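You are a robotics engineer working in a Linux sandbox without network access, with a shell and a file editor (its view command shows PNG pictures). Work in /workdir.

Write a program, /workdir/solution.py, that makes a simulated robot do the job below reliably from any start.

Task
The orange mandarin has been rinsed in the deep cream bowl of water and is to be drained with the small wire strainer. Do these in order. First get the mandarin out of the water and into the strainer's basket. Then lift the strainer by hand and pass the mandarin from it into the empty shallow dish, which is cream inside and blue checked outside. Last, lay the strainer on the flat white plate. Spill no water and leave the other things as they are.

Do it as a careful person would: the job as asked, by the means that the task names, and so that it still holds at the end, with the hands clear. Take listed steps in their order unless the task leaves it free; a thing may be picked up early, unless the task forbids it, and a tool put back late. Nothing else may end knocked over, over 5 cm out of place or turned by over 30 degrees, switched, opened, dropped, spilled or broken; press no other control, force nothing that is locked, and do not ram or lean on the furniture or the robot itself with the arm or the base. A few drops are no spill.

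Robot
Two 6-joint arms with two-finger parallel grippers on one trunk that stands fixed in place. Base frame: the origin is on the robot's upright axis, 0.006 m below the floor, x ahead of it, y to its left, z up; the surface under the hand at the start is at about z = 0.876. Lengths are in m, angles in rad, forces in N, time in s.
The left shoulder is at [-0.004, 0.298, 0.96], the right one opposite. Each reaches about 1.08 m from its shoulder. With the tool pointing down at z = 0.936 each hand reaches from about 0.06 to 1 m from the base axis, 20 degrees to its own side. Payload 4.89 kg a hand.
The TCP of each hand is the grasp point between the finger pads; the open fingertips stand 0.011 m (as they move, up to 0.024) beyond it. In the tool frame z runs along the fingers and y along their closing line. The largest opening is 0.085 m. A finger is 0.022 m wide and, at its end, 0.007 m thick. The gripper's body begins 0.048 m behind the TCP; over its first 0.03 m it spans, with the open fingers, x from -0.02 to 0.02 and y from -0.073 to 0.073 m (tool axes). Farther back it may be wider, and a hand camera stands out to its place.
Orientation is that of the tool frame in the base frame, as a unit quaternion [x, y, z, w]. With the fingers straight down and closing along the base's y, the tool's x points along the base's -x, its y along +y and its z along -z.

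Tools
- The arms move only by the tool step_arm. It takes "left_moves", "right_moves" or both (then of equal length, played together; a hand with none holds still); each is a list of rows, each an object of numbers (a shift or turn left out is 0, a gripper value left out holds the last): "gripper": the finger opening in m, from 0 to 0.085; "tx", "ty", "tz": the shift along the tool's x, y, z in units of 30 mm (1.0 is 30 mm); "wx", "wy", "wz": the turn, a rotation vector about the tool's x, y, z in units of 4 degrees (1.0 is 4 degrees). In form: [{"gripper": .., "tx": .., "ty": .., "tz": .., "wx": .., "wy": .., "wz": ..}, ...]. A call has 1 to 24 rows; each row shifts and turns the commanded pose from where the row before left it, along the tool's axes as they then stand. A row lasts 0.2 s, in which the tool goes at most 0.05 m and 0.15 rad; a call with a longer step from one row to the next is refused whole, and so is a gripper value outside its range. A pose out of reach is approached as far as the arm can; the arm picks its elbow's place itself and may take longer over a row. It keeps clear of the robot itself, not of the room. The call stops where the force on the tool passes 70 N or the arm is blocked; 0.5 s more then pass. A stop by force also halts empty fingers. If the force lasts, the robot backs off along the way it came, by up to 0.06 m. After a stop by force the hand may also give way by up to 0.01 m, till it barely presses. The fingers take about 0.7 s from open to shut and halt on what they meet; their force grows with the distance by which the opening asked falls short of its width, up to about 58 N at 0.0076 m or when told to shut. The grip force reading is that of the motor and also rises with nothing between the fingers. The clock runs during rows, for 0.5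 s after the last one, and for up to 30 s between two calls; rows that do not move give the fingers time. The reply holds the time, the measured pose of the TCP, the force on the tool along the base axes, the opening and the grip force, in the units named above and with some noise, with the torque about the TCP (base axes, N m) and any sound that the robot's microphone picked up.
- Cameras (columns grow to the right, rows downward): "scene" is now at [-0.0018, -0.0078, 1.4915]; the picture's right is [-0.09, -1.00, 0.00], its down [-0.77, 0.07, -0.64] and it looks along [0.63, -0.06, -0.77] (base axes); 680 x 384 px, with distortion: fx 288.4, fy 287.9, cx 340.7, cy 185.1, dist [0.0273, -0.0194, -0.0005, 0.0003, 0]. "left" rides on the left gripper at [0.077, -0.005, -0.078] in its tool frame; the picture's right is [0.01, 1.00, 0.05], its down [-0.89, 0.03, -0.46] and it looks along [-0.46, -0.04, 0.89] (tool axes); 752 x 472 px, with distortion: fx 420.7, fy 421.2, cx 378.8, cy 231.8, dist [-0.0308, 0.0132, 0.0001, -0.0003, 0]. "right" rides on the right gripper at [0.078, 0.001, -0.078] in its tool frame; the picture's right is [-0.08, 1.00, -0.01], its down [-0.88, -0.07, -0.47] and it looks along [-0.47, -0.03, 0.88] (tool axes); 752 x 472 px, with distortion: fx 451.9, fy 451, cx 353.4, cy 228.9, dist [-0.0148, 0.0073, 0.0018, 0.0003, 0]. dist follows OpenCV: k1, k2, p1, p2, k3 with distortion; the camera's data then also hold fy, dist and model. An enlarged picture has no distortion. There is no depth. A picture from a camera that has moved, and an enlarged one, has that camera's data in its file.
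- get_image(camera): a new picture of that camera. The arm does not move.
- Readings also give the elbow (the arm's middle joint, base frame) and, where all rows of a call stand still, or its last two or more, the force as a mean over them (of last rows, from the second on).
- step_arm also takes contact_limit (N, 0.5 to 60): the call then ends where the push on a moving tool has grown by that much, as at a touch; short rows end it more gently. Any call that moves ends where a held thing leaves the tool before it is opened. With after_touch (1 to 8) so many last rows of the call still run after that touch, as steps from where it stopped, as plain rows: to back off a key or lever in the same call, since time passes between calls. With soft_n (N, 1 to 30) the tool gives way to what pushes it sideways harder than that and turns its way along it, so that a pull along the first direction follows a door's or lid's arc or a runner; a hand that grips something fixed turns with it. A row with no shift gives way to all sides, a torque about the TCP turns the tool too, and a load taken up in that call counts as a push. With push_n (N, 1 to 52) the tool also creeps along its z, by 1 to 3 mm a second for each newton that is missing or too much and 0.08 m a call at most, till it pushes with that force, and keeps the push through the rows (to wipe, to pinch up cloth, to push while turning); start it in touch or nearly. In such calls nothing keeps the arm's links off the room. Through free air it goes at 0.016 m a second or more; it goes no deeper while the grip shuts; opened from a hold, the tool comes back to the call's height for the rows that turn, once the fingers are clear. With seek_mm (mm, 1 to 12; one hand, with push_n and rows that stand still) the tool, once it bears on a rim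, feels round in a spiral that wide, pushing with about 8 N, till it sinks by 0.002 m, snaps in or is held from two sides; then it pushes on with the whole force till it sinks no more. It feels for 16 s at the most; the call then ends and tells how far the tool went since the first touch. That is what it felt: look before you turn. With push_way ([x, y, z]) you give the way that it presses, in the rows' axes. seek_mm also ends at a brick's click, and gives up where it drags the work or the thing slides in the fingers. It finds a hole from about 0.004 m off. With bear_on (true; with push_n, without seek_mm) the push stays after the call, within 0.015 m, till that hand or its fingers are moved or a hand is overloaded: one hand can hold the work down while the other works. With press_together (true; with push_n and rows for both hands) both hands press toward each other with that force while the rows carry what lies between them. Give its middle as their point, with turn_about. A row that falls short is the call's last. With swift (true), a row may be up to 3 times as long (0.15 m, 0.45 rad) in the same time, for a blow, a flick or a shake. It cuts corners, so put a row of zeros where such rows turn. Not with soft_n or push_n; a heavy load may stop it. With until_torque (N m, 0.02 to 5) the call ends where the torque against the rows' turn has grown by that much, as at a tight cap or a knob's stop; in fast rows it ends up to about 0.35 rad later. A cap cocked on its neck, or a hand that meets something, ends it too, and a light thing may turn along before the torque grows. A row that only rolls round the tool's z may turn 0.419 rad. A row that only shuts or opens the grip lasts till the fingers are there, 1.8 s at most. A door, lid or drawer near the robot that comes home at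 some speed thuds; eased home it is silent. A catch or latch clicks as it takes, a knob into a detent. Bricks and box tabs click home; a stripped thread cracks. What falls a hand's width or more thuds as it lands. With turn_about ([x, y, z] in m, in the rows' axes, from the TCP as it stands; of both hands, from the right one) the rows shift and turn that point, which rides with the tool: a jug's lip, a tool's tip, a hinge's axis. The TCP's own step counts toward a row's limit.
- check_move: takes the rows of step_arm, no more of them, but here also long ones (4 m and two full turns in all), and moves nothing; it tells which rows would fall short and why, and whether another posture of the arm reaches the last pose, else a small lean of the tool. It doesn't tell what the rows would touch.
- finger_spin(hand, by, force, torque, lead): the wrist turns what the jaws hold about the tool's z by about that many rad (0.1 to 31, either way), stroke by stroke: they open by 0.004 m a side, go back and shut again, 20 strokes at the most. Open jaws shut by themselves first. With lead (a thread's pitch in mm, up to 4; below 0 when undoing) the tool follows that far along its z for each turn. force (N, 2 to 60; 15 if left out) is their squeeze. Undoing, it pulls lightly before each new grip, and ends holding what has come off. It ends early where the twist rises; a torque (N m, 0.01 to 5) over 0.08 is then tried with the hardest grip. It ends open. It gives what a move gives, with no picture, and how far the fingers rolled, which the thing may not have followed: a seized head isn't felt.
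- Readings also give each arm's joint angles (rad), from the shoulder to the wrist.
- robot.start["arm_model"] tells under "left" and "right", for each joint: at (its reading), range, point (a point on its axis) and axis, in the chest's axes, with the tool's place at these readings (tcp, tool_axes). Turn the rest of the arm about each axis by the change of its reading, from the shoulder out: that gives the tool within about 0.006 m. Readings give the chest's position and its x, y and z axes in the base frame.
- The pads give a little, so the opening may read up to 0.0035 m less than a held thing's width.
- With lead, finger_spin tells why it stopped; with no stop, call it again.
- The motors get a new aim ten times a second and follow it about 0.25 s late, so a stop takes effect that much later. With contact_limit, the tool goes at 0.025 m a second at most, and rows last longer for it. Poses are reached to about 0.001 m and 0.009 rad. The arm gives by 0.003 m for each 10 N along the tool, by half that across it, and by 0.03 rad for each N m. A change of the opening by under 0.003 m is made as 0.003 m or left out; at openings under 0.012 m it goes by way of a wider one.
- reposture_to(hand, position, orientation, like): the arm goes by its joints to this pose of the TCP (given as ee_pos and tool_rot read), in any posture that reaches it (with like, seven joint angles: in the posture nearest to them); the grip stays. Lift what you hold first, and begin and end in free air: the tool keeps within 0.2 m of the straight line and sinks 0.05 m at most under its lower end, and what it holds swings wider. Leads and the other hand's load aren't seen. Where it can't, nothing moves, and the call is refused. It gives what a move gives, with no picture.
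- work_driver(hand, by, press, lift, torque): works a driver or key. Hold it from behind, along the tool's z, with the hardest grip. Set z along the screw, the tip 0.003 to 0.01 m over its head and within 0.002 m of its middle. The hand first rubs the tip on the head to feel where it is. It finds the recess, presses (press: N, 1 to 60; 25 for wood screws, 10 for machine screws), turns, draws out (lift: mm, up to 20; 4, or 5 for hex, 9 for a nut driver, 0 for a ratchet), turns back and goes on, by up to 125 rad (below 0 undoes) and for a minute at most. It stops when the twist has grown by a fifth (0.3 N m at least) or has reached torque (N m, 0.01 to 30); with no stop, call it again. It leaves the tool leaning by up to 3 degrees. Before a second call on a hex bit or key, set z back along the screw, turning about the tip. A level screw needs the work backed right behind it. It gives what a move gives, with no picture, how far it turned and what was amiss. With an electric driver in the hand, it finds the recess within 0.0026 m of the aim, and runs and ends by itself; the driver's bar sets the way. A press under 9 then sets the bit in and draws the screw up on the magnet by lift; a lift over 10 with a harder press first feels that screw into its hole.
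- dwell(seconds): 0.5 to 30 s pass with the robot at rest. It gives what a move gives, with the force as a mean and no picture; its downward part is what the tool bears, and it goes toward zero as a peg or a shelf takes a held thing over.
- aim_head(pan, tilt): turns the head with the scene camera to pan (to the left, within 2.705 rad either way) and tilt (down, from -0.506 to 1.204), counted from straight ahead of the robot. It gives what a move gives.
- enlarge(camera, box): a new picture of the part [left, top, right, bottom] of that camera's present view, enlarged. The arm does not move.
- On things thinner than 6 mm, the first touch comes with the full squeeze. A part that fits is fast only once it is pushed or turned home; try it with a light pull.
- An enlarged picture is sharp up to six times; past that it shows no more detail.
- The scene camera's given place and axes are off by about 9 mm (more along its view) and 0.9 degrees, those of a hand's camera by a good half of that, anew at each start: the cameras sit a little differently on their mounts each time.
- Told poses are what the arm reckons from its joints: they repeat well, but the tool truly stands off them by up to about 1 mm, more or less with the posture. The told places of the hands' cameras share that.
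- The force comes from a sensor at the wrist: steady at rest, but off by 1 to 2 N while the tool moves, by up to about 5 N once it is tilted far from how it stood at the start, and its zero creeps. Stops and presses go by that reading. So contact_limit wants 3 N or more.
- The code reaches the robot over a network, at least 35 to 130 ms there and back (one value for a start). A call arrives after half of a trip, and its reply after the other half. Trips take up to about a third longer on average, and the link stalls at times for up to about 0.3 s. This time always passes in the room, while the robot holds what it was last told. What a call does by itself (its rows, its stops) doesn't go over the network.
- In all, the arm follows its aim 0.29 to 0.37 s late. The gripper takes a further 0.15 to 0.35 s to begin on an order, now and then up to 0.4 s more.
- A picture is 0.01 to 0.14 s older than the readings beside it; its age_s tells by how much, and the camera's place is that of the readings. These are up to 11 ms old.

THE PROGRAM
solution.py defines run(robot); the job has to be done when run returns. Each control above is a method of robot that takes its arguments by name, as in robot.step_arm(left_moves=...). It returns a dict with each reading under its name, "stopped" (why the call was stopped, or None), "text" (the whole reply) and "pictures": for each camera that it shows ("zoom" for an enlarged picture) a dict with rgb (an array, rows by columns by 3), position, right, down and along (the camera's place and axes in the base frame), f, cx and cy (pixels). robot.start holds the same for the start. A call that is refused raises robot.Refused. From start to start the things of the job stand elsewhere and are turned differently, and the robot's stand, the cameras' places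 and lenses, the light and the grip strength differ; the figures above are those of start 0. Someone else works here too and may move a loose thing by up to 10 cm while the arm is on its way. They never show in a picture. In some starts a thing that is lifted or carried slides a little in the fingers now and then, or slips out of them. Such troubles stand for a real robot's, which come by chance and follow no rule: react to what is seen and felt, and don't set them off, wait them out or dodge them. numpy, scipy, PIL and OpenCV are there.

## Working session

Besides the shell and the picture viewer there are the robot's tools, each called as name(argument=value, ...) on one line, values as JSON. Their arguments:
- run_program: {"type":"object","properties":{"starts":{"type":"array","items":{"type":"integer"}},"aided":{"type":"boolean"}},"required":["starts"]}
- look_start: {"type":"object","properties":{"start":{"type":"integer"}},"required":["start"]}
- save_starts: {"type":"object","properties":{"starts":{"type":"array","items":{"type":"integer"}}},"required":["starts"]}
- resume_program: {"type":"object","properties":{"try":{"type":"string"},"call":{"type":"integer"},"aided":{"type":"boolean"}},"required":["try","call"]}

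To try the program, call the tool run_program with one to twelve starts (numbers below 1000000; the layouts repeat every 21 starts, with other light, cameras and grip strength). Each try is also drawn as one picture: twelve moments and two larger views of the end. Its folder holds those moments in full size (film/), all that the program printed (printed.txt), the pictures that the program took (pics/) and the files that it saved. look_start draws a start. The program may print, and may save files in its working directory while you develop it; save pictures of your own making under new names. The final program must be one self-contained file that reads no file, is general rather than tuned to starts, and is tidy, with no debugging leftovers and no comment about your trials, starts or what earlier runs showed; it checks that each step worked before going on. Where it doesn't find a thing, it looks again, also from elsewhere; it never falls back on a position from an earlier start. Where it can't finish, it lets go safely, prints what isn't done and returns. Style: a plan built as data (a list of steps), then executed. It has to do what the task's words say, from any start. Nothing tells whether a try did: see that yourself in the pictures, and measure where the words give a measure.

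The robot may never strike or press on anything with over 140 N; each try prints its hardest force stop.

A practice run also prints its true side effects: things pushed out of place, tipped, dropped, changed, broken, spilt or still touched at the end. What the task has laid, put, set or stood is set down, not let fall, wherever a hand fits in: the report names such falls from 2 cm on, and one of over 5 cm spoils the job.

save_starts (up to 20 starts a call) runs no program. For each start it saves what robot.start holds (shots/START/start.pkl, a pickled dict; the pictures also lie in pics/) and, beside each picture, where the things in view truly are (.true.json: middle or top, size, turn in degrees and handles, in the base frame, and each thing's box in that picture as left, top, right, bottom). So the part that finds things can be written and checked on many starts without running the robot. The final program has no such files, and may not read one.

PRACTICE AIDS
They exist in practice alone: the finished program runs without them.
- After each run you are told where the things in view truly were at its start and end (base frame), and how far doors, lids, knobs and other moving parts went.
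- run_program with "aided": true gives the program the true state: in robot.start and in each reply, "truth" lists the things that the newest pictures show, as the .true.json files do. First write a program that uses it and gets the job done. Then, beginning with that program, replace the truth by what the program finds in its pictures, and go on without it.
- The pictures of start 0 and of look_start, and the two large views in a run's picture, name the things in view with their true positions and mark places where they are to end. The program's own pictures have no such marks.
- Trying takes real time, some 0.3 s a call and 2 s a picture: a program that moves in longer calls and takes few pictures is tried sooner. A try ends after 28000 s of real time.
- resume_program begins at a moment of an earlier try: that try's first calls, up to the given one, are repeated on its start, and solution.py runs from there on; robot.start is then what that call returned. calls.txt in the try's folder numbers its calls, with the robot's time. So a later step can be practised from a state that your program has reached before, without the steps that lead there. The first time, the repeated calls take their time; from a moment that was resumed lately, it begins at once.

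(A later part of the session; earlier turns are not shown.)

run_program(starts=[1026,1036,1037,1038,1039,1040], aided=true)

```text
start 1026: the program ran to its end; ended at 229 s after 116 calls; force stops 0; side effects: none; picture: runs/034_start1026/film.png
truly, at the start (base frame, m): mandarin middle [0.466, 0.254, 0.903], turned -93.0 degrees; tea strainer middle [0.501, -0.156, 0.895], turned 96.0 degrees; checked dish middle [0.521, 0.063, 0.887], turned -77.0 degrees; side plate middle [0.784, 0.353, 0.882], turned -100.0 degrees; tea bag middle [0.647, 0.3, 0.875]; tea bag middle [0.651, 0.235, 0.875]; cereal bowl middle [0.466, 0.254, 0.906], turned -93.0 degrees; lid middle [0.972, 0.34, 1.082], turned -58.0 degrees; enamel mug middle [0.665, 0.125, 0.912], turned -166.0 degrees; washing-up liquid pump middle [0.975, 0.439, 1.043], slid to -0.0 (shut 0.0, open 0.013); dial middle [0.649, 0.692, 0.92], turned to 0.0 degrees (shut 0.0, open 355.0); kitchen timer middle [0.649, 0.692, 0.889], turned -70.0 degrees; sugar bowl lid middle [0.886, 0.181, 0.952], turned -100.0 degrees; still water bottle middle [0.972, 0.34, 0.978], turned -58.0 degrees; sugar bowl middle [0.886, 0.181, 0.906], turned -100.0 degrees; washing-up liquid bottle middle [0.982, 0.446, 0.942], turned -46.0 degrees
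truly, at the end (base frame, m): mandarin middle [0.511, 0.064, 0.899], turned -164.0 degrees; tea strainer middle [0.783, 0.358, 0.906], turned -74.0 degrees; checked dish middle [0.521, 0.065, 0.887], turned -78.0 degrees; side plate middle [0.784, 0.351, 0.882], turned -100.0 degrees; cereal bowl middle [0.466, 0.254, 0.906], turned -93.0 degrees; dial middle [0.649, 0.692, 0.92], turned to 0.0 degrees (shut 0.0, open 355.0)
truly, parts that move: washing-up liquid pump slides from 0 (shut) to 13 (open) mm: -0 at the start, -0 to -0 on the way, -0 at the end; dial turns from 0 (shut) to 355 (open) degrees: 0 at the start, 0 to 0 on the way, 0 at the end; utensil drawer slides from 0 (shut) to 360 (open) mm: 0 at the start, 0 to 0 on the way, 0 at the end; linen drawer slides from 0 (shut) to 360 (open) mm: 0 at the start, 0 to 0 on the way, 0 at the end
Done. | cpu 14 pics 43

start 1036: the program ran to its end; ended at 262 s after 143 calls; force stops 0; side effects: none; picture: runs/034_start1036/film.png
truly, at the start (base frame, m): mandarin middle [0.434, 0.284, 0.905], turned -96.0 degrees; tea strainer middle [0.547, -0.17, 0.898], turned 116.0 degrees; checked dish middle [0.386, 0.007, 0.89], turned -87.0 degrees; side plate middle [0.69, 0.476, 0.884], turned 162.0 degrees; cereal bowl middle [0.434, 0.284, 0.908], turned -96.0 degrees; enamel mug middle [0.61, 0.164, 0.914], turned 155.0 degrees; tea bag middle [0.62, 0.254, 0.878]; tea bag middle [0.619, 0.319, 0.878]; sponge middle [0.67, -0.387, 0.892]; milk pan middle [0.736, -0.287, 0.923], turned 116.0 degrees; enamel mug middle [0.729, 0.018, 0.914], turned -178.0 degrees; sugar bowl lid middle [0.858, 0.175, 0.95], turned -83.0 degrees; linen drawer middle [0.509, -0.191, 0.745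], slid to 0.0 (shut 0.0, open 0.36); sugar bowl middle [0.858, 0.175, 0.907], turned -83.0 degrees; kettle lid middle [0.898, -0.029, 0.987], turned 89.0 degrees
truly, at the end (base frame, m): mandarin middle [0.373, 0.0, 0.902], turned -89.0 degrees; tea strainer middle [0.687, 0.485, 0.908], turned -75.0 degrees; checked dish middle [0.387, 0.012, 0.89], turned -88.0 degrees; side plate middle [0.69, 0.476, 0.884], turned 162.0 degrees; cereal bowl middle [0.434, 0.284, 0.908], turned -96.0 degrees; draining board middle [0.611, -0.623, 0.88], turned -86.0 degrees; tea bag middle [0.619, 0.319, 0.878]; left igniter button middle [0.501, -0.886, 0.871], slid to -0.0 (shut 0.0, open 0.003)
truly, parts that move: linen drawer slides from 0 (shut) to 360 (open) mm: 0 at the start, 0 to 0 on the way, 0 at the end; left igniter button slides from 0 (shut) to 3 (open) mm: -0 at the start, -0 to -0 on the way, -0 at the end; utensil drawer slides from 0 (shut) to 360 (open) mm: 0 at the start, 0 to 0 on the way, 0 at the end; dial turns from 0 (shut) to 355 (open) degrees: 0 at the start, 0 to 0 on the way, 0 at the end; fridge switch turns from 0 (shut) to 48 (open) degrees: 48 at the start, 48 to 48 on the way, 48 at the end; bench light switch turns from 0 (shut) to 48 (open) degrees: 48 at the start, 48 to 48 on the way, 48 at the end; aisle light switch turns from 0 (shut) to 48 (open) degrees: -0 at the start, -0 to -0 on the way, -0 at the end; washing-up liquid pump slides from 0 (shut) to 13 (open) mm: -0 at the start, -0 to -0 on the way, -0 at the end
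stopped in row 6 (right hand): the held thing left the tool; t | the strainer is no longer in the hand | MOVED milk pan [3.0 0.0 0.0] | stopped in row 9 (left hand): the held thing left the tool; th | the strainer is no longer in the hand | Done. | cpu 17 pics 53

start 1037: the program ran to its end; ended at 240 s after 124 calls; force stops 0; side effects: none; picture: runs/034_start1037/film.png
truly, at the start (base frame, m): mandarin middle [0.472, 0.24, 0.904], turned -95.0 degrees; tea strainer middle [0.546, -0.201, 0.897], turned 76.0 degrees; checked dish middle [0.462, 0.035, 0.888], turned 101.0 degrees; side plate middle [0.762, 0.51, 0.883], turned 62.0 degrees; cereal bowl middle [0.472, 0.24, 0.907], turned -95.0 degrees; tea bag middle [0.629, 0.234, 0.876]; tea bag middle [0.627, 0.299, 0.876]; enamel mug middle [0.681, -0.038, 0.913], turned -145.0 degrees; enamel mug middle [0.667, 0.073, 0.913], turned -145.0 degrees; milk pan middle [0.769, -0.293, 0.921], turned 104.0 degrees; sponge middle [0.696, -0.437, 0.892]; sugar bowl lid middle [0.806, 0.145, 0.944], turned -98.0 degrees; kettle lid middle [0.864, -0.092, 0.986], turned 143.0 degrees; linen drawer middle [0.526, -0.213, 0.744], slid to 0.0 (shut 0.0, open 0.36); sugar bowl middle [0.806, 0.145, 0.903], turned -98.0 degrees; stove kettle middle [0.875, -0.1, 0.965], turned 143.0 degrees
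truly, at the end (base frame, m): mandarin middle [0.455, 0.025, 0.9], turned -133.0 degrees; tea strainer middle [0.76, 0.512, 0.907], turned -46.0 degrees; checked dish middle [0.464, 0.034, 0.888], turned 103.0 degrees; side plate middle [0.762, 0.51, 0.883], turned 62.0 degrees; cereal bowl middle [0.472, 0.24, 0.907], turned -95.0 degrees; draining board middle [0.637, -0.642, 0.878], turned -85.0 degrees; dial middle [0.63, 0.699, 0.921], turned to 0.0 degrees (shut 0.0, open 355.0); tea bag middle [0.627, 0.299, 0.876]
truly, parts that move: linen drawer slides from 0 (shut) to 360 (open) mm: 0 at the start, 0 to 0 on the way, 0 at the end; dial turns from 0 (shut) to 355 (open) degrees: 0 at the start, 0 to 0 on the way, 0 at the end; utensil drawer slides from 0 (shut) to 360 (open) mm: 0 at the start, 0 to 0 on the way, 0 at the end; main switch turns from 0 (shut) to 48 (open) degrees: 48 at the start, 48 to 48 on the way, 48 at the end; washing-up liquid pump slides from 0 (shut) to 13 (open) mm: -0 at the start, -0 to -0 on the way, -0 at the end; spray bottle trigger turns from 0 (shut) to 20 (open) degrees: -0 at the start, -0 to -0 on the way, -0 at the end
the strainer is out of reach | Done. | cpu 16 pics 46

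start 1038: the program ran to its end; ended at 215 s after 114 calls; force stops 0; side effects: none; picture: runs/034_start1038/film.png
truly, at the start (base frame, m): mandarin middle [0.503, 0.207, 0.895], turned -90.0 degrees; tea strainer middle [0.52, -0.113, 0.887], turned 138.0 degrees; checked dish middle [0.428, 0.059, 0.879], turned -82.0 degrees; side plate middle [0.81, 0.47, 0.873], turned 75.0 degrees; cereal bowl middle [0.503, 0.207, 0.897], turned -90.0 degrees; tea bag middle [0.66, 0.283, 0.867]; tea bag middle [0.662, 0.218, 0.867]; enamel mug middle [0.703, 0.138, 0.903], turned -174.0 degrees
truly, at the end (base frame, m): mandarin middle [0.411, 0.046, 0.891], turned -37.0 degrees; tea strainer middle [0.807, 0.477, 0.897], turned -60.0 degrees; checked dish middle [0.43, 0.058, 0.879], turned -81.0 degrees; side plate middle [0.81, 0.47, 0.873], turned 75.0 degrees; cereal bowl middle [0.503, 0.207, 0.897], turned -90.0 degrees
truly, parts that move: utensil drawer slides from 0 (shut) to 360 (open) mm: 0 at the start, 0 to 0 on the way, 0 at the end; dial turns from 0 (shut) to 355 (open) degrees: 0 at the start, 0 to 0 on the way, 0 at the end; linen drawer slides from 0 (shut) to 360 (open) mm: 0 at the start, 0 to 0 on the way, 0 at the end; washing-up liquid pump slides from 0 (shut) to 13 (open) mm: -0 at the start, -0 to -0 on the way, -0 at the end; spray bottle trigger turns from 0 (shut) to 20 (open) degrees: -0 at the start, -0 to -0 on the way, -0 at the end
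Done. | cpu 14 pics 42

start 1039: the program ran to its end; ended at 233 s after 114 calls; force stops 0; side effects: none; picture: runs/034_start1039/film.png
truly, at the start (base frame, m): mandarin middle [0.508, 0.229, 0.91], turned -98.0 degrees; tea strainer middle [0.579, -0.146, 0.902], turned 75.0 degrees; checked dish middle [0.439, 0.044, 0.894], turned 40.0 degrees; side plate middle [0.845, 0.327, 0.888], turned 79.0 degrees; cereal bowl middle [0.508, 0.229, 0.912], turned -98.0 degrees; enamel mug middle [0.754, -0.024, 0.918], turned -130.0 degrees; tea bag middle [0.683, 0.238, 0.882]; tea bag middle [0.684, 0.303, 0.882]; milk pan middle [0.806, -0.284, 0.925], turned 68.0 degrees; linen drawer middle [0.565, -0.204, 0.749], slid to 0.0 (shut 0.0, open 0.36); enamel mug middle [0.764, 0.156, 0.918], turned -158.0 degrees; sponge middle [0.72, -0.425, 0.896]
truly, at the end (base frame, m): mandarin middle [0.432, 0.035, 0.906], turned -139.0 degrees; tea strainer middle [0.843, 0.335, 0.912], turned -75.0 degrees; checked dish middle [0.44, 0.044, 0.894], turned 40.0 degrees; side plate middle [0.845, 0.327, 0.888], turned 79.0 degrees; cereal bowl middle [0.508, 0.229, 0.912], turned -98.0 degrees; draining board middle [0.66, -0.638, 0.884], turned -87.0 degrees
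truly, parts that move: linen drawer slides from 0 (shut) to 360 (open) mm: 0 at the start, 0 to 0 on the way, 0 at the end; utensil drawer slides from 0 (shut) to 360 (open) mm: 0 at the start, 0 to 0 on the way, 0 at the end; dial turns from 0 (shut) to 355 (open) degrees: 0 at the start, 0 to 0 on the way, 0 at the end; main switch turns from 0 (shut) to 48 (open) degrees: 48 at the start, 48 to 48 on the way, 48 at the end; water pump switch turns from 0 (shut) to 48 (open) degrees: 48 at the start, 48 to 48 on the way, 48 at the end; fridge switch turns from 0 (shut) to 48 (open) degrees: 48 at the start, 48 to 48 on the way, 48 at the end; washing-up liquid pump slides from 0 (shut) to 13 (open) mm: -0 at the start, -0 to -0 on the way, -0 at the end
Done. | cpu 14 pics 42

start 1040: the program ran to its end; ended at 176 s after 92 calls; force stops 0; side effects: none; picture: runs/034_start1040/film.png
truly, at the start (base frame, m): mandarin middle [0.583, 0.182, 0.894], turned -77.0 degrees; tea strainer middle [0.512, -0.178, 0.887], turned -77.0 degrees; checked dish middle [0.506, 0.024, 0.878], turned 87.0 degrees; side plate middle [0.892, 0.24, 0.873], turned -37.0 degrees; cereal bowl middle [0.583, 0.182, 0.897], turned -77.0 degrees; tea bag middle [0.728, 0.157, 0.866]; tea bag middle [0.735, 0.221, 0.866]; enamel mug middle [0.723, -0.128, 0.903], turned -140.0 degrees; enamel mug middle [0.708, 0.047, 0.903], turned 141.0 degrees; sugar bowl lid middle [0.886, 0.016, 0.937], turned -108.0 degrees; linen drawer middle [0.559, -0.27, 0.734], slid to 0.0 (shut 0.0, open 0.36); kettle lid middle [0.923, -0.22, 0.976], turned 153.0 degrees; sugar bowl middle [0.886, 0.016, 0.895], turned -108.0 degrees
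truly, at the end (base frame, m): mandarin middle [0.505, 0.019, 0.89], turned -157.0 degrees; tea strainer middle [0.889, 0.248, 0.897], turned -60.0 degrees; checked dish middle [0.506, 0.028, 0.878], turned 88.0 degrees; side plate middle [0.892, 0.24, 0.873], turned -37.0 degrees; draining board middle [0.605, -0.711, 0.868], turned -94.0 degrees
truly, parts that move: linen drawer slides from 0 (shut) to 360 (open) mm: 0 at the start, 0 to 0 on the way, 0 at the end; utensil drawer slides from 0 (shut) to 360 (open) mm: 0 at the start, 0 to 0 on the way, 0 at the end; dial turns from 0 (shut) to 355 (open) degrees: 0 at the start, 0 to 0 on the way, 0 at the end; washing-up liquid pump slides from 0 (shut) to 13 (open) mm: -0 at the start, -0 to -0 on the way, -0 at the end
Done. | cpu 12 pics 37
```

```bash
cd /workdir/dev; ls; wc -l p*.py; cat build.sh; cat p1_geom.py p2_shapes.py
```

```text
V.py
bak30
base.py
build.sh
cal.py
cams.pkl
data.py
dbg.py
e1.py
e2.py
e3.py
e4.py
ed.py
f1.py
f2.py
f3.py
f4.py
f5.py
f6.py
g1.py
g2.py
g3.py
g4.py
g5.py
g6.py
ga.py
gp.pkl
gp.py
gp2.py
gp_data.py
gr2.py
grips.py
h1.py
h2.py
h3.py
h4.py
h5.py
h6.py
mont.py
mp.py
off.py
p1_geom.py
p2_shapes.py
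p3_view.py
p4_find.py
p5_hand.py
p6_job.py
pv.py
sh.py
sh2.py
slips.py
st.py
   69 p1_geom.py
   76 p2_shapes.py
  151 p3_view.py
  244 p4_find.py
  189 p5_hand.py
  696 p6_job.py
    9 pv.py
 1434 total
cd /workdir/dev; cat p1_geom.py p2_shapes.py p3_view.py p4_find.py p5_hand.py p6_job.py > V.py
if [ "$1" = final ]; then cp V.py ../solution.py; else cat V.py dbg.py > ../solution.py; fi; python3 -c "import V"
import itertools
from collections import namedtuple

import cv2
import numpy as np
from scipy import ndimage
from scipy.optimize import least_squares
from scipy.spatial.transform import Rotation

X, Y, Z = np.eye(3)
UNMOVED = np.eye(4)
DEG = np.pi / 180
HANDS = ("left", "right")


# ---------------------------------------------------------------- geometry
# Poses are 4 x 4 matrices; lengths are in m and angles in rad.

def unit(v):
    return v / (np.linalg.norm(v, axis=-1, keepdims=True) + 1e-12)


def wrap(angle):
    return (angle + np.pi) % (2 * np.pi) - np.pi


def make_pose(position=(0, 0, 0), rotation=None):
    pose = np.eye(4)
    pose[:3, 3] = position
    if rotation is not None:
        pose[:3, :3] = rotation
    return pose


def shift(x=0.0, y=0.0, z=0.0):
    return make_pose((x, y, z))


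def turn(rotvec):
    return make_pose(rotation=cv2.Rodrigues(np.asarray(rotvec, float))[0])


def inverse(pose):
    back = pose[:3, :3].T
    return make_pose(-back @ pose[:3, 3], back)


def place(pose):
    return pose[:3, 3]


def heading(pose):
    return np.arctan2(pose[1, 0], pose[0, 0])


def transform(pose, points):
    return np.asarray(points) @ pose[:3, :3].T + pose[:3, 3]


def turn_between(a, b):
    """Rotation vector from pose a to pose b, in the axes of a."""
    return Rotation.from_matrix(a[:3, :3].T @ b[:3, :3]).as_rotvec()


def apart(a, b):
    """Horizontal distance between two points."""
    return float(np.hypot(a[0] - b[0], a[1] - b[1]))


# ---------------------------------------------------------------- shapes
# An outline is an array of short strokes (n x 2 x 3) in the thing's own frame.

def polyline(corners, spacing):
    strokes = []
    for a, b in zip(corners, corners[1:]):
        n = max(1, round(np.linalg.norm(np.subtract(b, a)) / spacing))
        points = np.linspace(a, b, n + 1)
        strokes += zip(points, points[1:])
    return np.array(strokes)


def circle(radius, n=48):
    angles = np.linspace(0, 2 * np.pi, n + 1)
    return polyline(radius * np.stack([np.cos(angles), np.sin(angles), 0 * angles], 1), 1.0)


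def mirrored(*parts):
    half = np.concatenate(parts)
    return np.concatenate([half, half * [1, -1, 1]])


OPEN_FINGERS = mirrored(*(polyline(edge, spacing) for edge, spacing in (
    ([(-0.006, 0.0427, 0.0104), (0.006, 0.0427, 0.0104)], 0.002),
    ([(-0.011, 0.0427, 0.005), (-0.011, 0.0427, -0.016)], 0.003),
    ([(0.010, 0.0432, 0.0084), (0.010, 0.0488, 0.0084)], 0.0007),
    ([(0.011, 0.0493, 0.006), (0.011, 0.0493, -0.020)], 0.003),
    ([(0.011, 0.0442, 0.006), (0.011, 0.0442, -0.020)], 0.005),
    ([(0.011, 0.0427, 0.006), (0.011, 0.0427, -0.020)], 0.005))))

# The strainer's frame lies in the middle of its rim: z out of the basket, the handle along -x.
BASKET_RADIUS = 0.0337
STRAINER_HANDLE = mirrored(polyline([(-0.037, 0.0097, -0.0015), (-0.056, 0.0061, -0.0015), (-0.134, 0.008, -0.0005),
                                     (-0.1405, 0.0057, -0.0005), (-0.143, 0, -0.0005)], 0.005))
STRAINER_EAR = mirrored(polyline([(0.037, 0.0073, -0.003), (0.0435, 0.0067, -0.003), (0.0465, 0.004, -0.003),
                                  (0.0465, 0, -0.003)], 0.005))
HANDLE_FLANKS = np.array(list(itertools.product(np.arange(-0.15, -0.07, 0.008), (-0.027, -0.021, 0.021, 0.027), [0])))
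STRAINER = np.concatenate([circle(BASKET_RADIUS, 36), STRAINER_HANDLE, STRAINER_EAR])
STRAINER_CLOSE_UP = np.concatenate([circle(BASKET_RADIUS - 0.002, 36), circle(BASKET_RADIUS + 0.002, 36),
                                    STRAINER_HANDLE, STRAINER_EAR])
BASKET_BODY = np.concatenate([circle(radius, 12)[:, 0] - depth * Z for radius, depth in (
    (0.036, -0.002), (0.036, 0.004), (0.030, 0.018), (0.025, 0.028), (0.016, 0.035), (0.004, 0.037))])
STRAINER_BODY = np.concatenate([BASKET_BODY, STRAINER_HANDLE[::2, 1] - 0.001 * Z, STRAINER_EAR[:, 1] - 0.001 * Z])
STRAINER_MIDDLE = np.array([-0.045, 0, 0])
GRIP_POINT = np.array([-0.072, 0, -0.001])
# Where the basket would swing to if the handle turned between the pads.
BASKET_DROOP = np.concatenate([transform(turn(angle * DEG * Y), BASKET_BODY - GRIP_POINT) + GRIP_POINT for angle in (30, 60)])
HANDLE_SLOPE = 14 * DEG
STRAINER_LYING = shift(z=0.038) @ turn(-HANDLE_SLOPE * Y)

Vessel = namedtuple("Vessel", "radius height floor")
VESSELS = {"bowl": Vessel(0.0747, 0.066, 0.008), "dish": Vessel(0.066, 0.030, 0.004), "plate": Vessel(0.095, 0.020, 0.006)}
FRUIT_RADIUS, FRUIT_HALF_HEIGHT = 0.031, 0.023
FRUIT_SEAT = np.array([0, 0, 0.011])
FRUIT_BODY = np.concatenate([circle(0.03, 8)[:, 0], circle(0.018, 8)[:, 0] - FRUIT_HALF_HEIGHT * Z])


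def fingertip_reach(opening):
    """How far the fingertips stand beyond the TCP."""
    return float(np.interp(opening, (0.018, 0.04, 0.06, 0.075, 0.085), (0.024, 0.0224, 0.019, 0.015, 0.011)))


def hand_parts(opening):
    """Corner points, in the tool's frame, of each finger, each linkage, the palm and the camera."""
    def slab(x, y, z):
        return list(itertools.product(x, y, [z]))

    half, tip, pad = opening / 2, fingertip_reach(opening), (-0.011, 0.011)
    finger = np.array(slab(pad, (half, half + 0.008), tip) + slab(pad, (half, half + 0.015), tip - 0.02)
                      + slab(pad, (half, half + 0.015), tip - 0.04))
    link = np.array(slab(pad, (half, half + 0.03), tip - 0.042) + slab((-0.02, 0.02), (half, 0.06 + 0.3 * half), -0.045))
    palm = np.concatenate([circle(0.043, 6)[:, 0] + depth * Z for depth in (-0.075, -0.14)])
    camera = np.array([corner for z in (-0.07, -0.11) for corner in slab((0.06, 0.11), (-0.022, 0.022), z)])
    return [finger, finger * [1, -1, 1], link, link * [1, -1, 1], palm, camera]
```

```bash
cd /workdir/dev; cat p3_view.py p4_find.py
```

```text
# ---------------------------------------------------------------- pictures

def paint_hull(image, pixels, value, margin):
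    hull = cv2.convexHull(np.clip(pixels, -5000, 5000).astype(np.int32).reshape(-1, 1, 2))
    cv2.fillConvexPoly(image, hull, value)
    cv2.polylines(image, [hull], True, value, 2 * int(margin) + 1)


class View:
    """A picture with its camera, whose told pose is corrected by a motion in the base frame."""

    def __init__(self, picture, correction=UNMOVED):
        self.rgb = np.asarray(picture["rgb"], np.float32)
        axes = Rotation.from_matrix(np.array([picture[k] for k in ("right", "down", "along")]).T)
        self.camera = correction @ make_pose(picture["position"], axes.as_matrix())
        self.focal = np.array([picture["f"], picture.get("fy", picture["f"])])
        self.centre = np.array([picture["cx"], picture["cy"]])
        self.dist = np.array(picture.get("dist", np.zeros(5)), float)
        tone = cv2.GaussianBlur(np.log(self.rgb + 0.3 * np.median(self.rgb) + 5), (0, 0), 0.9)
        gx, gy = cv2.Sobel(tone, -1, 1, 0), cv2.Sobel(tone, -1, 0, 1)
        power = (gx * gx + gy * gy).sum(2) + 1e-9
        # Edge contrast in units of the picture's grain, and edge direction as a doubled angle.
        self.contrast = np.sqrt(power) / max(float(np.sqrt(np.median(power))), 0.02)
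        self.edginess = self.contrast ** 2 / (self.contrast ** 2 + 12)
        self.direction = np.dstack([(gx * gx - gy * gy).sum(2), 2 * (gx * gy).sum(2)]) / power[..., None]
        self.colour = self.white_balanced()
        red, green, blue = np.moveaxis(self.colour, 2, 0)
        self.hue = (green - blue) / np.maximum(red - blue, 0.01)
        orange = (blue < 0.47 * red) & (self.hue > 0.17) & (self.hue < 0.72) & (red > 0.25)
        self.orange = cv2.morphologyEx(orange.astype(np.uint8), cv2.MORPH_OPEN, np.ones((3, 3)))
        self.clear = np.pad(np.ones(np.subtract(orange.shape, 6), np.uint8), 3)

    def white_balanced(self):
        """The picture, scaled so that its usual pale colour is (1, 1, 1)."""
        smooth = cv2.GaussianBlur(self.rgb, (0, 0), 1.0) + 1
        some = smooth.reshape(-1, 3)[::7]
        pale = (some.min(1) > 0.55 * some.max(1)) & (some.mean(1) > 0.5 * some.mean())
        return smooth / np.median(some[pale] if pale.any() else some, 0)

    def project(self, points):
        local = transform(inverse(self.camera), points)
        depth = np.maximum(local[..., 2], 1e-3)
        x, y = local[..., 0] / depth, local[..., 1] / depth
        k1, k2, p1, p2, k3 = self.dist
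        r2 = np.minimum(x * x + y * y, 2.5)
        gain = 1 + r2 * (k1 + r2 * (k2 + r2 * k3))
        return np.stack([x * gain + 2 * p1 * x * y + p2 * (r2 + 2 * x * x),
                         y * gain + 2 * p2 * x * y + p1 * (r2 + 2 * y * y)], -1) * self.focal + self.centre

    def rays(self, pixels):
        bent = ((np.asarray(pixels, float) - self.centre) / self.focal).reshape(-1, 1, 2)
        flat = cv2.undistortPoints(bent, np.eye(3), self.dist)[:, 0]
        return unit(np.column_stack([flat, np.ones(len(flat))])) @ self.camera[:3, :3].T

    def pixels_per_metre(self, point):
        return self.focal[0] / max(transform(inverse(self.camera), point)[2], 0.05)

    def hide(self, pixels):
        """Mark the hull of these pixels as covered by something near."""
        paint_hull(self.clear, pixels, 0, 2)

    def shows(self, pixels):
        return self.sample(self.clear, pixels) > 0

    def sample(self, image, pixels):
        """Values of an image at pixels (... x n x 2); zero outside the picture."""
        grid = pixels.reshape(-1, pixels.shape[-2], 2).astype(np.float32)
        values = [cv2.remap(image, grid[i:i + 30000], None, cv2.INTER_LINEAR) for i in range(0, len(grid), 30000)]
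        return np.concatenate(values).reshape(pixels.shape[:-1] + image.shape[2:])

    def edges(self, blur, levelled):
        """Field of oriented edges; levelled, every clear edge counts the same."""
        weight = self.edginess if levelled else self.contrast
        return cv2.GaussianBlur(self.direction * weight[..., None], (0, 0), max(blur, 0.3))

    def mean_at(self, image, points):
        """Mean of an image where these points (... x n x 3) show in it."""
        return self.sample(image, self.project(points)).mean(-1)

    def strokes(self, outline):
        """Middles and normals, in the picture, of an outline's strokes."""
        ends = self.project(outline)
        along = unit(ends[..., 1, :] - ends[..., 0, :])
        return ends.mean(-2), along[..., ::-1] * [1, -1]

    def response(self, field, pixels, normals):
        value = self.sample(field, pixels)
        nx, ny = normals[..., 0], normals[..., 1]
        return value[..., 0] * (nx * nx - ny * ny) + value[..., 1] * 2 * nx * ny


Fit = namedtuple("Fit", "pose scale support")


def fit_outline(view, outline, guess, spread, reach=0.006, width=0.001):
    """Pull an outline onto the picture's edges.

    spread tells how far the guess may be off: shift (3) and turn (3) in its own axes, and scale.
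    The result's support is the share of the visible strokes that then lie on an edge.
    """
    spread = np.array(spread, float)
    zoom = view.pixels_per_metre(place(guess))
    field = view.edges(width * zoom, levelled=False)
    slack = max(1.0, 0.8 * width * zoom)

    def posed(x):
        d = x * spread
        return guess @ shift(*d[:3]) @ turn(d[3:6]), 1 + d[6]

    def strokes(x):
        pose, scale = posed(x)
        return view.strokes(transform(pose, outline * scale))

    def nearest_edges(x, span):
        middles, normals = strokes(x)
        offsets = np.linspace(-1, 1, 41) * max(span * zoom, 3 * slack)
        profile = view.response(field, middles[:, None] + offsets[:, None] * normals[:, None], normals[:, None])
        crest = (profile[:, 1:-1] >= profile[:, :-2]) & (profile[:, 1:-1] > profile[:, 2:])
        profile = np.maximum(profile[:, 1:-1] * crest, 0)
        best = (np.sqrt(profile) * np.exp(-(offsets[1:-1] / offsets[-1]) ** 2)).argmax(1)
        weight = np.clip((profile[np.arange(len(best)), best] - 1.0) / 2.0, 0, 1) * view.shows(middles)
        return middles, normals, offsets[best + 1], weight

    x = np.zeros(7)
    for span in (reach, reach * 0.6, reach * 0.35, reach * 0.2):
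        middles, normals, gaps, weight = nearest_edges(x, span)

        def misfit(trial):
            miss = (((strokes(trial)[0] - middles) * normals).sum(1) - gaps) / max(slack, 0.25 * span * zoom)
            return np.concatenate([weight * np.sign(miss) * np.sqrt(np.log1p(4 * miss * miss)), trial])

        x = least_squares(misfit, x, max_nfev=15).x
    middles, _, gaps, weight = nearest_edges(x, 0.0)
    shown = max(view.shows(middles).sum(), len(outline) / 4)
    return Fit(*posed(x), float((weight * (np.abs(gaps) < 1.6 * slack)).sum() / shown))


def mounting_error(view, tool):
    """Correction of a hand camera's told pose, in the tool's frame, from where it sees the open fingers."""
    field, across = view.edges(2.0, levelled=True), np.arange(-0.016, 0.0161, 0.001)
    guesses = []
    for depth in np.arange(-0.03, 0.0301, 0.002):
        shifts = np.array(list(itertools.product(across, across, [depth]))) @ (inverse(tool) @ view.camera)[:3, :3].T
        scores = view.response(field, *view.strokes(transform(tool, OPEN_FINGERS + shifts[:, None, None]))).mean(1)
        guesses.append((scores.max(), tuple(shifts[scores.argmax()])))
    spread = (0.005,) * 3 + (0.3 * DEG,) * 3 + (0,)
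    fits = [fit_outline(view, OPEN_FINGERS, tool @ shift(*guess), spread, 0.0015, 0.0001) for _, guess in sorted(guesses)[-3:]]
    fit = max(fits, key=lambda fit: fit.support)
    return inverse(fit.pose) @ tool, fit.support


# ---------------------------------------------------------------- finding things

WORK_AREA = ((0.24, 1.06), (-0.66, 0.72))
STRAINER_SPREAD = (0.01, 0.01, 0.002, 0.08, 0.12, 0.1, 0.01)
RIM_SPREAD = (0.01, 0.01, 0, 0, 0, 0, 0.015)
GOOD_SUPPORT = 0.6
LOOSE_PARTS = (("strainer", np.concatenate([BASKET_BODY, STRAINER_EAR[:, 0]])), ("strainer", STRAINER_HANDLE[:, 0]),
               ("mandarin", np.concatenate([FRUIT_BODY, -FRUIT_BODY])))


def plane_grid(region, level, step):
    xs, ys = np.meshgrid(*(np.arange(low, high, step) for low, high in region), indexing="ij")
    return np.stack([xs, ys, np.full(xs.shape, level)], -1)


def around(point, radius):
    return [(value - radius, value + radius) for value in point[:2]]


def match(view, field, outlines):
    """Mean edge response of placed outlines (... x n x 2 x 3) over their visible strokes."""
    middles, normals = view.strokes(outlines)
    shown = view.shows(middles)
    return (view.response(field, middles, normals) * shown).sum(-1) / np.maximum(shown.sum(-1), 0.6 * shown.shape[-1])


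def best_places(view, region, level, count, rate, step=0.004):
    """The places on the plane z = level that rate(places, edge field) likes best, the best first."""
    grid = plane_grid(region, level, step)
    shown = ndimage.binary_dilation(view.shows(view.project(grid)), iterations=12)
    if not shown.any():
        return []
    cells = grid[shown]
    field = view.edges(0.7 * step * view.pixels_per_metre(cells.mean(0)), levelled=True)
    scores = np.zeros(shown.shape)
    scores[shown] = np.concatenate([rate(chunk, field) for chunk in np.array_split(cells, len(cells) // 2000 + 1)])
    peaks = (scores == ndimage.maximum_filter(scores, 5)) & (scores > 0.05)
    return grid[peaks][np.argsort(-scores[peaks])[:count]]


def best_fit(fits):
    sound = [fit for fit in fits if fit.support > GOOD_SUPPORT and abs(fit.scale - 1) < 0.07]
    return max(sound, key=lambda fit: fit.support, default=None)


def strainer_hints(view, region, level):
    """Rough poses at which the strainer may lie, each with a score, the best first.

    It shows as a tangle of fine edges, or the mandarin, within a ring that has a thin handle, on plain ground.
    """
    def turned(shape, n):
        return np.array([transform(turn(2 * np.pi * k / n * Z) @ STRAINER_LYING, shape) for k in range(n)])

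    def basket_likeness(points, field):
        rim = match(view, field, points[:, None, None, None] + turned(circle(BASKET_RADIUS, 14), 4)).max(1)
        inside, outside = (points[:, None] + circle(radius, 16)[:, 0] + 0.025 * Z for radius in (0.02, 0.06))
        return rim + 3 * view.mean_at(tangle, inside) + view.mean_at(plain, outside) - 1

    blur = 0.004 * view.pixels_per_metre([*np.mean(region, 1), level])
    tangle = cv2.GaussianBlur(view.edginess, (0, 0), blur) - np.linalg.norm(view.edges(blur, levelled=True), axis=2)
    tangle, plain = np.minimum(tangle + view.orange, 0.3), (1 - view.edginess) * view.clear
    wires, flanks = turned(STRAINER_HANDLE, 120), turned(HANDLE_FLANKS, 120)
    hints = []
    for point in best_places(view, region, level, 12, basket_likeness):
        field = view.edges(0.0025 * view.pixels_per_metre(point), levelled=True)
        scores = basket_likeness(point[None], field) + match(view, field, wires + point) + 2 * view.mean_at(plain, flanks + point)
        hints.append((scores.max(), shift(*point) @ turn(2 * np.pi * scores.argmax() / len(scores) * Z) @ STRAINER_LYING))
    return sorted(hints, key=lambda hint: -hint[0])


def find_strainer(view, region, level, guess):
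    """Fit of the strainer near the guess, or else in the region; None if it isn't seen."""
    def fitted(pose):
        fit = fit_outline(view, STRAINER, pose, STRAINER_SPREAD)
        crowding = view.mean_at(view.edginess * view.clear, transform(fit.pose, HANDLE_FLANKS))
        return fit._replace(support=fit.support - max(0, crowding - 0.25))

    def rocked(pose):
        return shift(*place(pose)) @ turn(heading(pose) * Z)

    fits = [] if guess is None else [fitted(guess), fitted(rocked(guess))]
    if any(fit.support > 0.75 for fit in fits):
        return best_fit(fits)
    poses = [pose for _, pose in strainer_hints(view, region, level)[:3]]
    fits += [fit for fit in map(fitted, poses + [rocked(pose) for pose in poses[:1]])
             if view.mean_at(view.clear, transform(fit.pose, STRAINER[:, 0])) > 0.5]
    return best_fit(fits)


def is_pale_inside(view, vessel, rim):
    """Whether the inside of a rim is pale, and no darker than the counter round it."""
    def brightness(radii, depth):
        pixels = view.project(transform(rim, np.concatenate([circle(r * vessel.radius)[:, 0] for r in radii]) - depth * Z))
        return np.log(view.sample(view.colour, pixels)[view.shows(pixels)]).mean(1)

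    inside, outside = brightness((0.45, 0.6, 0.75, 0.88), 0), brightness((1.3, 1.5, 1.7), vessel.height)
    return min(len(inside), len(outside)) >= 8 and np.median(inside) > max(np.median(outside) - 0.08, -0.1)


def find_vessel(view, name, region, level, guess, others):
    """Fit of a vessel's rim near the guess, or else in the region, but not at the others' places; or None."""
    def fitted(point):
        return fit_outline(view, circle(vessel.radius), shift(*point[:2], top), RIM_SPREAD, width=0.0012)

    def rim_likeness(points, field):
        return match(view, field, points[:, None, None] + circle(vessel.radius, 30))

    def encloses(fit, pose):
        return pose is not None and apart(place(fit.pose), place(pose)) < vessel.radius

    vessel = VESSELS[name]
    top = level + vessel.height
    fits = [] if guess is None else [fitted(place(guess))]
    if any(fit.support > 0.8 for fit in fits) and best_fit(fits):
        return best_fit(fits)
    fits += map(fitted, best_places(view, region, top, 4, rim_likeness))
    return best_fit([fit for fit in fits if not any(encloses(fit, other) for other in others)
                     and (name == "bowl" or encloses(fit, guess) or is_pale_inside(view, vessel, fit.pose))])


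class Sighting(namedtuple("Sighting", "origin ray sine hull")):
    """The cone under which a camera sees a round orange thing; sine is that of its half angle."""

    def at_height(self, z):
        return self.origin + self.ray * (z - self.origin[2]) / min(self.ray[2], -0.05)

    def radius_at(self, point):
        return self.sine * np.linalg.norm(point - self.origin)


def orange_sightings(view):
    sightings = []
    for contour in cv2.findContours(view.orange, cv2.RETR_EXTERNAL, cv2.CHAIN_APPROX_NONE)[0]:
        if cv2.contourArea(contour) < 120:
            continue
        filled = cv2.fillConvexPoly(np.zeros_like(view.orange), cv2.convexHull(contour), 1)
        peel = (filled & view.orange) > 0
        hull = cv2.findContours(filled, cv2.RETR_EXTERNAL, cv2.CHAIN_APPROX_NONE)[0][0][:, 0]
        free = view.shows(hull)
        if peel.sum() < 0.55 * filled.sum() or not 0.24 < np.median(view.hue[peel]) < 0.64 or free.mean() < 0.25:
            continue
        rays = view.rays(hull[free])
        axis = np.linalg.lstsq(rays, np.ones(len(rays)), rcond=None)[0]
        sine = np.sqrt(max(1 - 1 / (axis @ axis), 1e-9))
        if np.linalg.norm(np.cross(rays, unit(axis)), axis=1).std() < 0.14 * sine:
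            sightings.append(Sighting(place(view.camera), unit(axis), sine, hull))
    return sightings


def find_mandarin(view, level):
    """Sighting of an orange thing as large as the mandarin, were its middle at that level; or None."""
    def misfit(sighting):
        point = sighting.at_height(level)
        inside = all(low < value < high for value, (low, high) in zip(point, WORK_AREA))
        return abs(sighting.radius_at(point) / (0.935 * FRUIT_RADIUS) - 1) if inside else 1

    return min((s for s in orange_sightings(view) if misfit(s) < 0.22), key=misfit, default=None)


def find_held_strainer(view, guess):
    """Pose of a strainer between flat pads, where it can only pitch and slide; None if it can't be told."""
    def slid(pitch, slide):
        return pivot @ turn(pitch * Y) @ shift(slide)

    pivot, lever, outline = guess @ shift(*GRIP_POINT), FRUIT_SEAT - GRIP_POINT, STRAINER_CLOSE_UP - GRIP_POINT
    for sighting in orange_sightings(view):
        # A mandarin in the basket hides the rim, but shows as well where the basket is.
        fruit = transform(inverse(pivot), sighting.origin + sighting.ray * FRUIT_RADIUS / sighting.sine)
        pitch = np.arctan2(lever[2], lever[0]) - np.arctan2(fruit[2], fruit[0])
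        slide = np.linalg.norm(fruit) - np.linalg.norm(lever)
        if abs(pitch) < 55 * DEG and abs(slide) < 0.02 and abs(fruit[1]) < 0.01:
            return slid(pitch, slide) @ shift(*-GRIP_POINT)
    poses = list(itertools.starmap(slid, itertools.product(np.arange(-42, 79, 3) * DEG, np.arange(-0.02, 0.021, 0.002))))
    field = view.edges(0.0008 * view.pixels_per_metre(place(pivot)), levelled=True)
    best = poses[match(view, field, np.array([transform(pose, outline) for pose in poses])).argmax()]
    fit = best_fit([fit_outline(view, outline, best, (0.004, 0.001, 0.002, 0.03, 0.08, 0.03, 0.003), 0.003, 0.0006)])
    return fit.pose @ shift(*-GRIP_POINT) if fit else None


class Clutter:
    """Where the counter was seen to be bare, and how high things may stand elsewhere."""

    STEP = 0.005
    UNKNOWN = 0.10

    def __init__(self):
        self.cells = plane_grid(WORK_AREA, 0.0, self.STEP)
        self.bare = np.zeros(self.cells.shape[:2], bool)

    def add(self, view, level, things):
        """Note the large, smooth, counter-coloured stretches of a picture, and those under the things to be lifted."""
        tint = np.log(view.colour)
        plain = np.float32((view.contrast < 3.5) & (tint.mean(2) > -0.9) & (np.ptp(tint, axis=2) < 0.4) & (view.clear > 0))
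        for name, part in LOOSE_PARTS:
            if name in things:
                margin = 0.016 * view.pixels_per_metre(place(things[name])) + 3
                paint_hull(plain, view.project(transform(things[name], part)), 1, margin)
        plain = cv2.blur(plain, (5, 5))
        sheet = ndimage.binary_opening(view.sample(plain, view.project(self.cells + level * Z)) > 0.9, iterations=3)
        labels = ndimage.label(sheet)[0]
        areas = np.bincount(labels[sheet], minlength=1) * self.STEP ** 2
        self.bare |= sheet & (areas > max(0.012, areas.max() / 4))[labels]

    def heights(self, things):
        """Heights over the counter: zero where it is bare, below zero in front of its edge."""
        # A narrow smooth patch may as well be the side of a pale mug.
        bare = cv2.morphologyEx(np.uint8(self.bare), cv2.MORPH_OPEN, cv2.getStructuringElement(cv2.MORPH_ELLIPSE, (13, 13))) > 0
        heights, counter = np.where(bare, 0.0, self.UNKNOWN), np.zeros(bare.shape, np.uint8)
        if bare.any():
            paint_hull(counter, np.argwhere(bare)[:, ::-1], 1, 0)
            heights[(counter.cumsum(0) < np.where(bare, 3, 12)) & counter.any(0)] = -1
        for margin, name in itertools.product((0.035, 0.008), ("plate", "dish", "bowl")):
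            if name in things:
                within = self.distances(place(things[name])) < VESSELS[name].radius + margin
                heights[within & ((heights > 0) | (margin < 0.01))] = VESSELS[name].height
        if "mandarin" in things:
            heights[self.distances(place(things["mandarin"])) < FRUIT_RADIUS] = 2 * FRUIT_RADIUS + 0.01
        return heights

    def room(self, heights):
        """Distance of each cell from whatever isn't bare counter."""
        return ndimage.distance_transform_edt(np.pad(heights == 0, 1))[1:-1, 1:-1] * self.STEP

    def distances(self, point):
        return np.linalg.norm(self.cells[..., :2] - point[:2], axis=-1)

    def lookup(self, heights, points):
        index = np.round((points[..., :2] - self.cells[0, 0, :2]) / self.STEP).astype(int)
        index = np.clip(index, 0, np.subtract(heights.shape, 1))
        return heights[index[..., 0], index[..., 1]]

    def harm(self, heights, points):
        """How bad a fall from each of these points would be: onto bare counter, onto things, or past the edge."""
        top = self.lookup(heights, points)
        return 1.0 * (top > 0) + 4.0 * (top < 0)

    def risk(self, heights, points):
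        """How much these points (z from the counter) crowd what stands there; unknown things may be tall."""
        top = self.lookup(heights, points)
        touching = (top > 0) * np.clip((top + 0.01 - points[:, 2]) / 0.02, 0, 1)
        looming = (top == self.UNKNOWN) * np.clip((0.3 - points[:, 2]) / 0.2, 0, 1)
        return float(touching.sum() + 0.1 * looming.sum())
```

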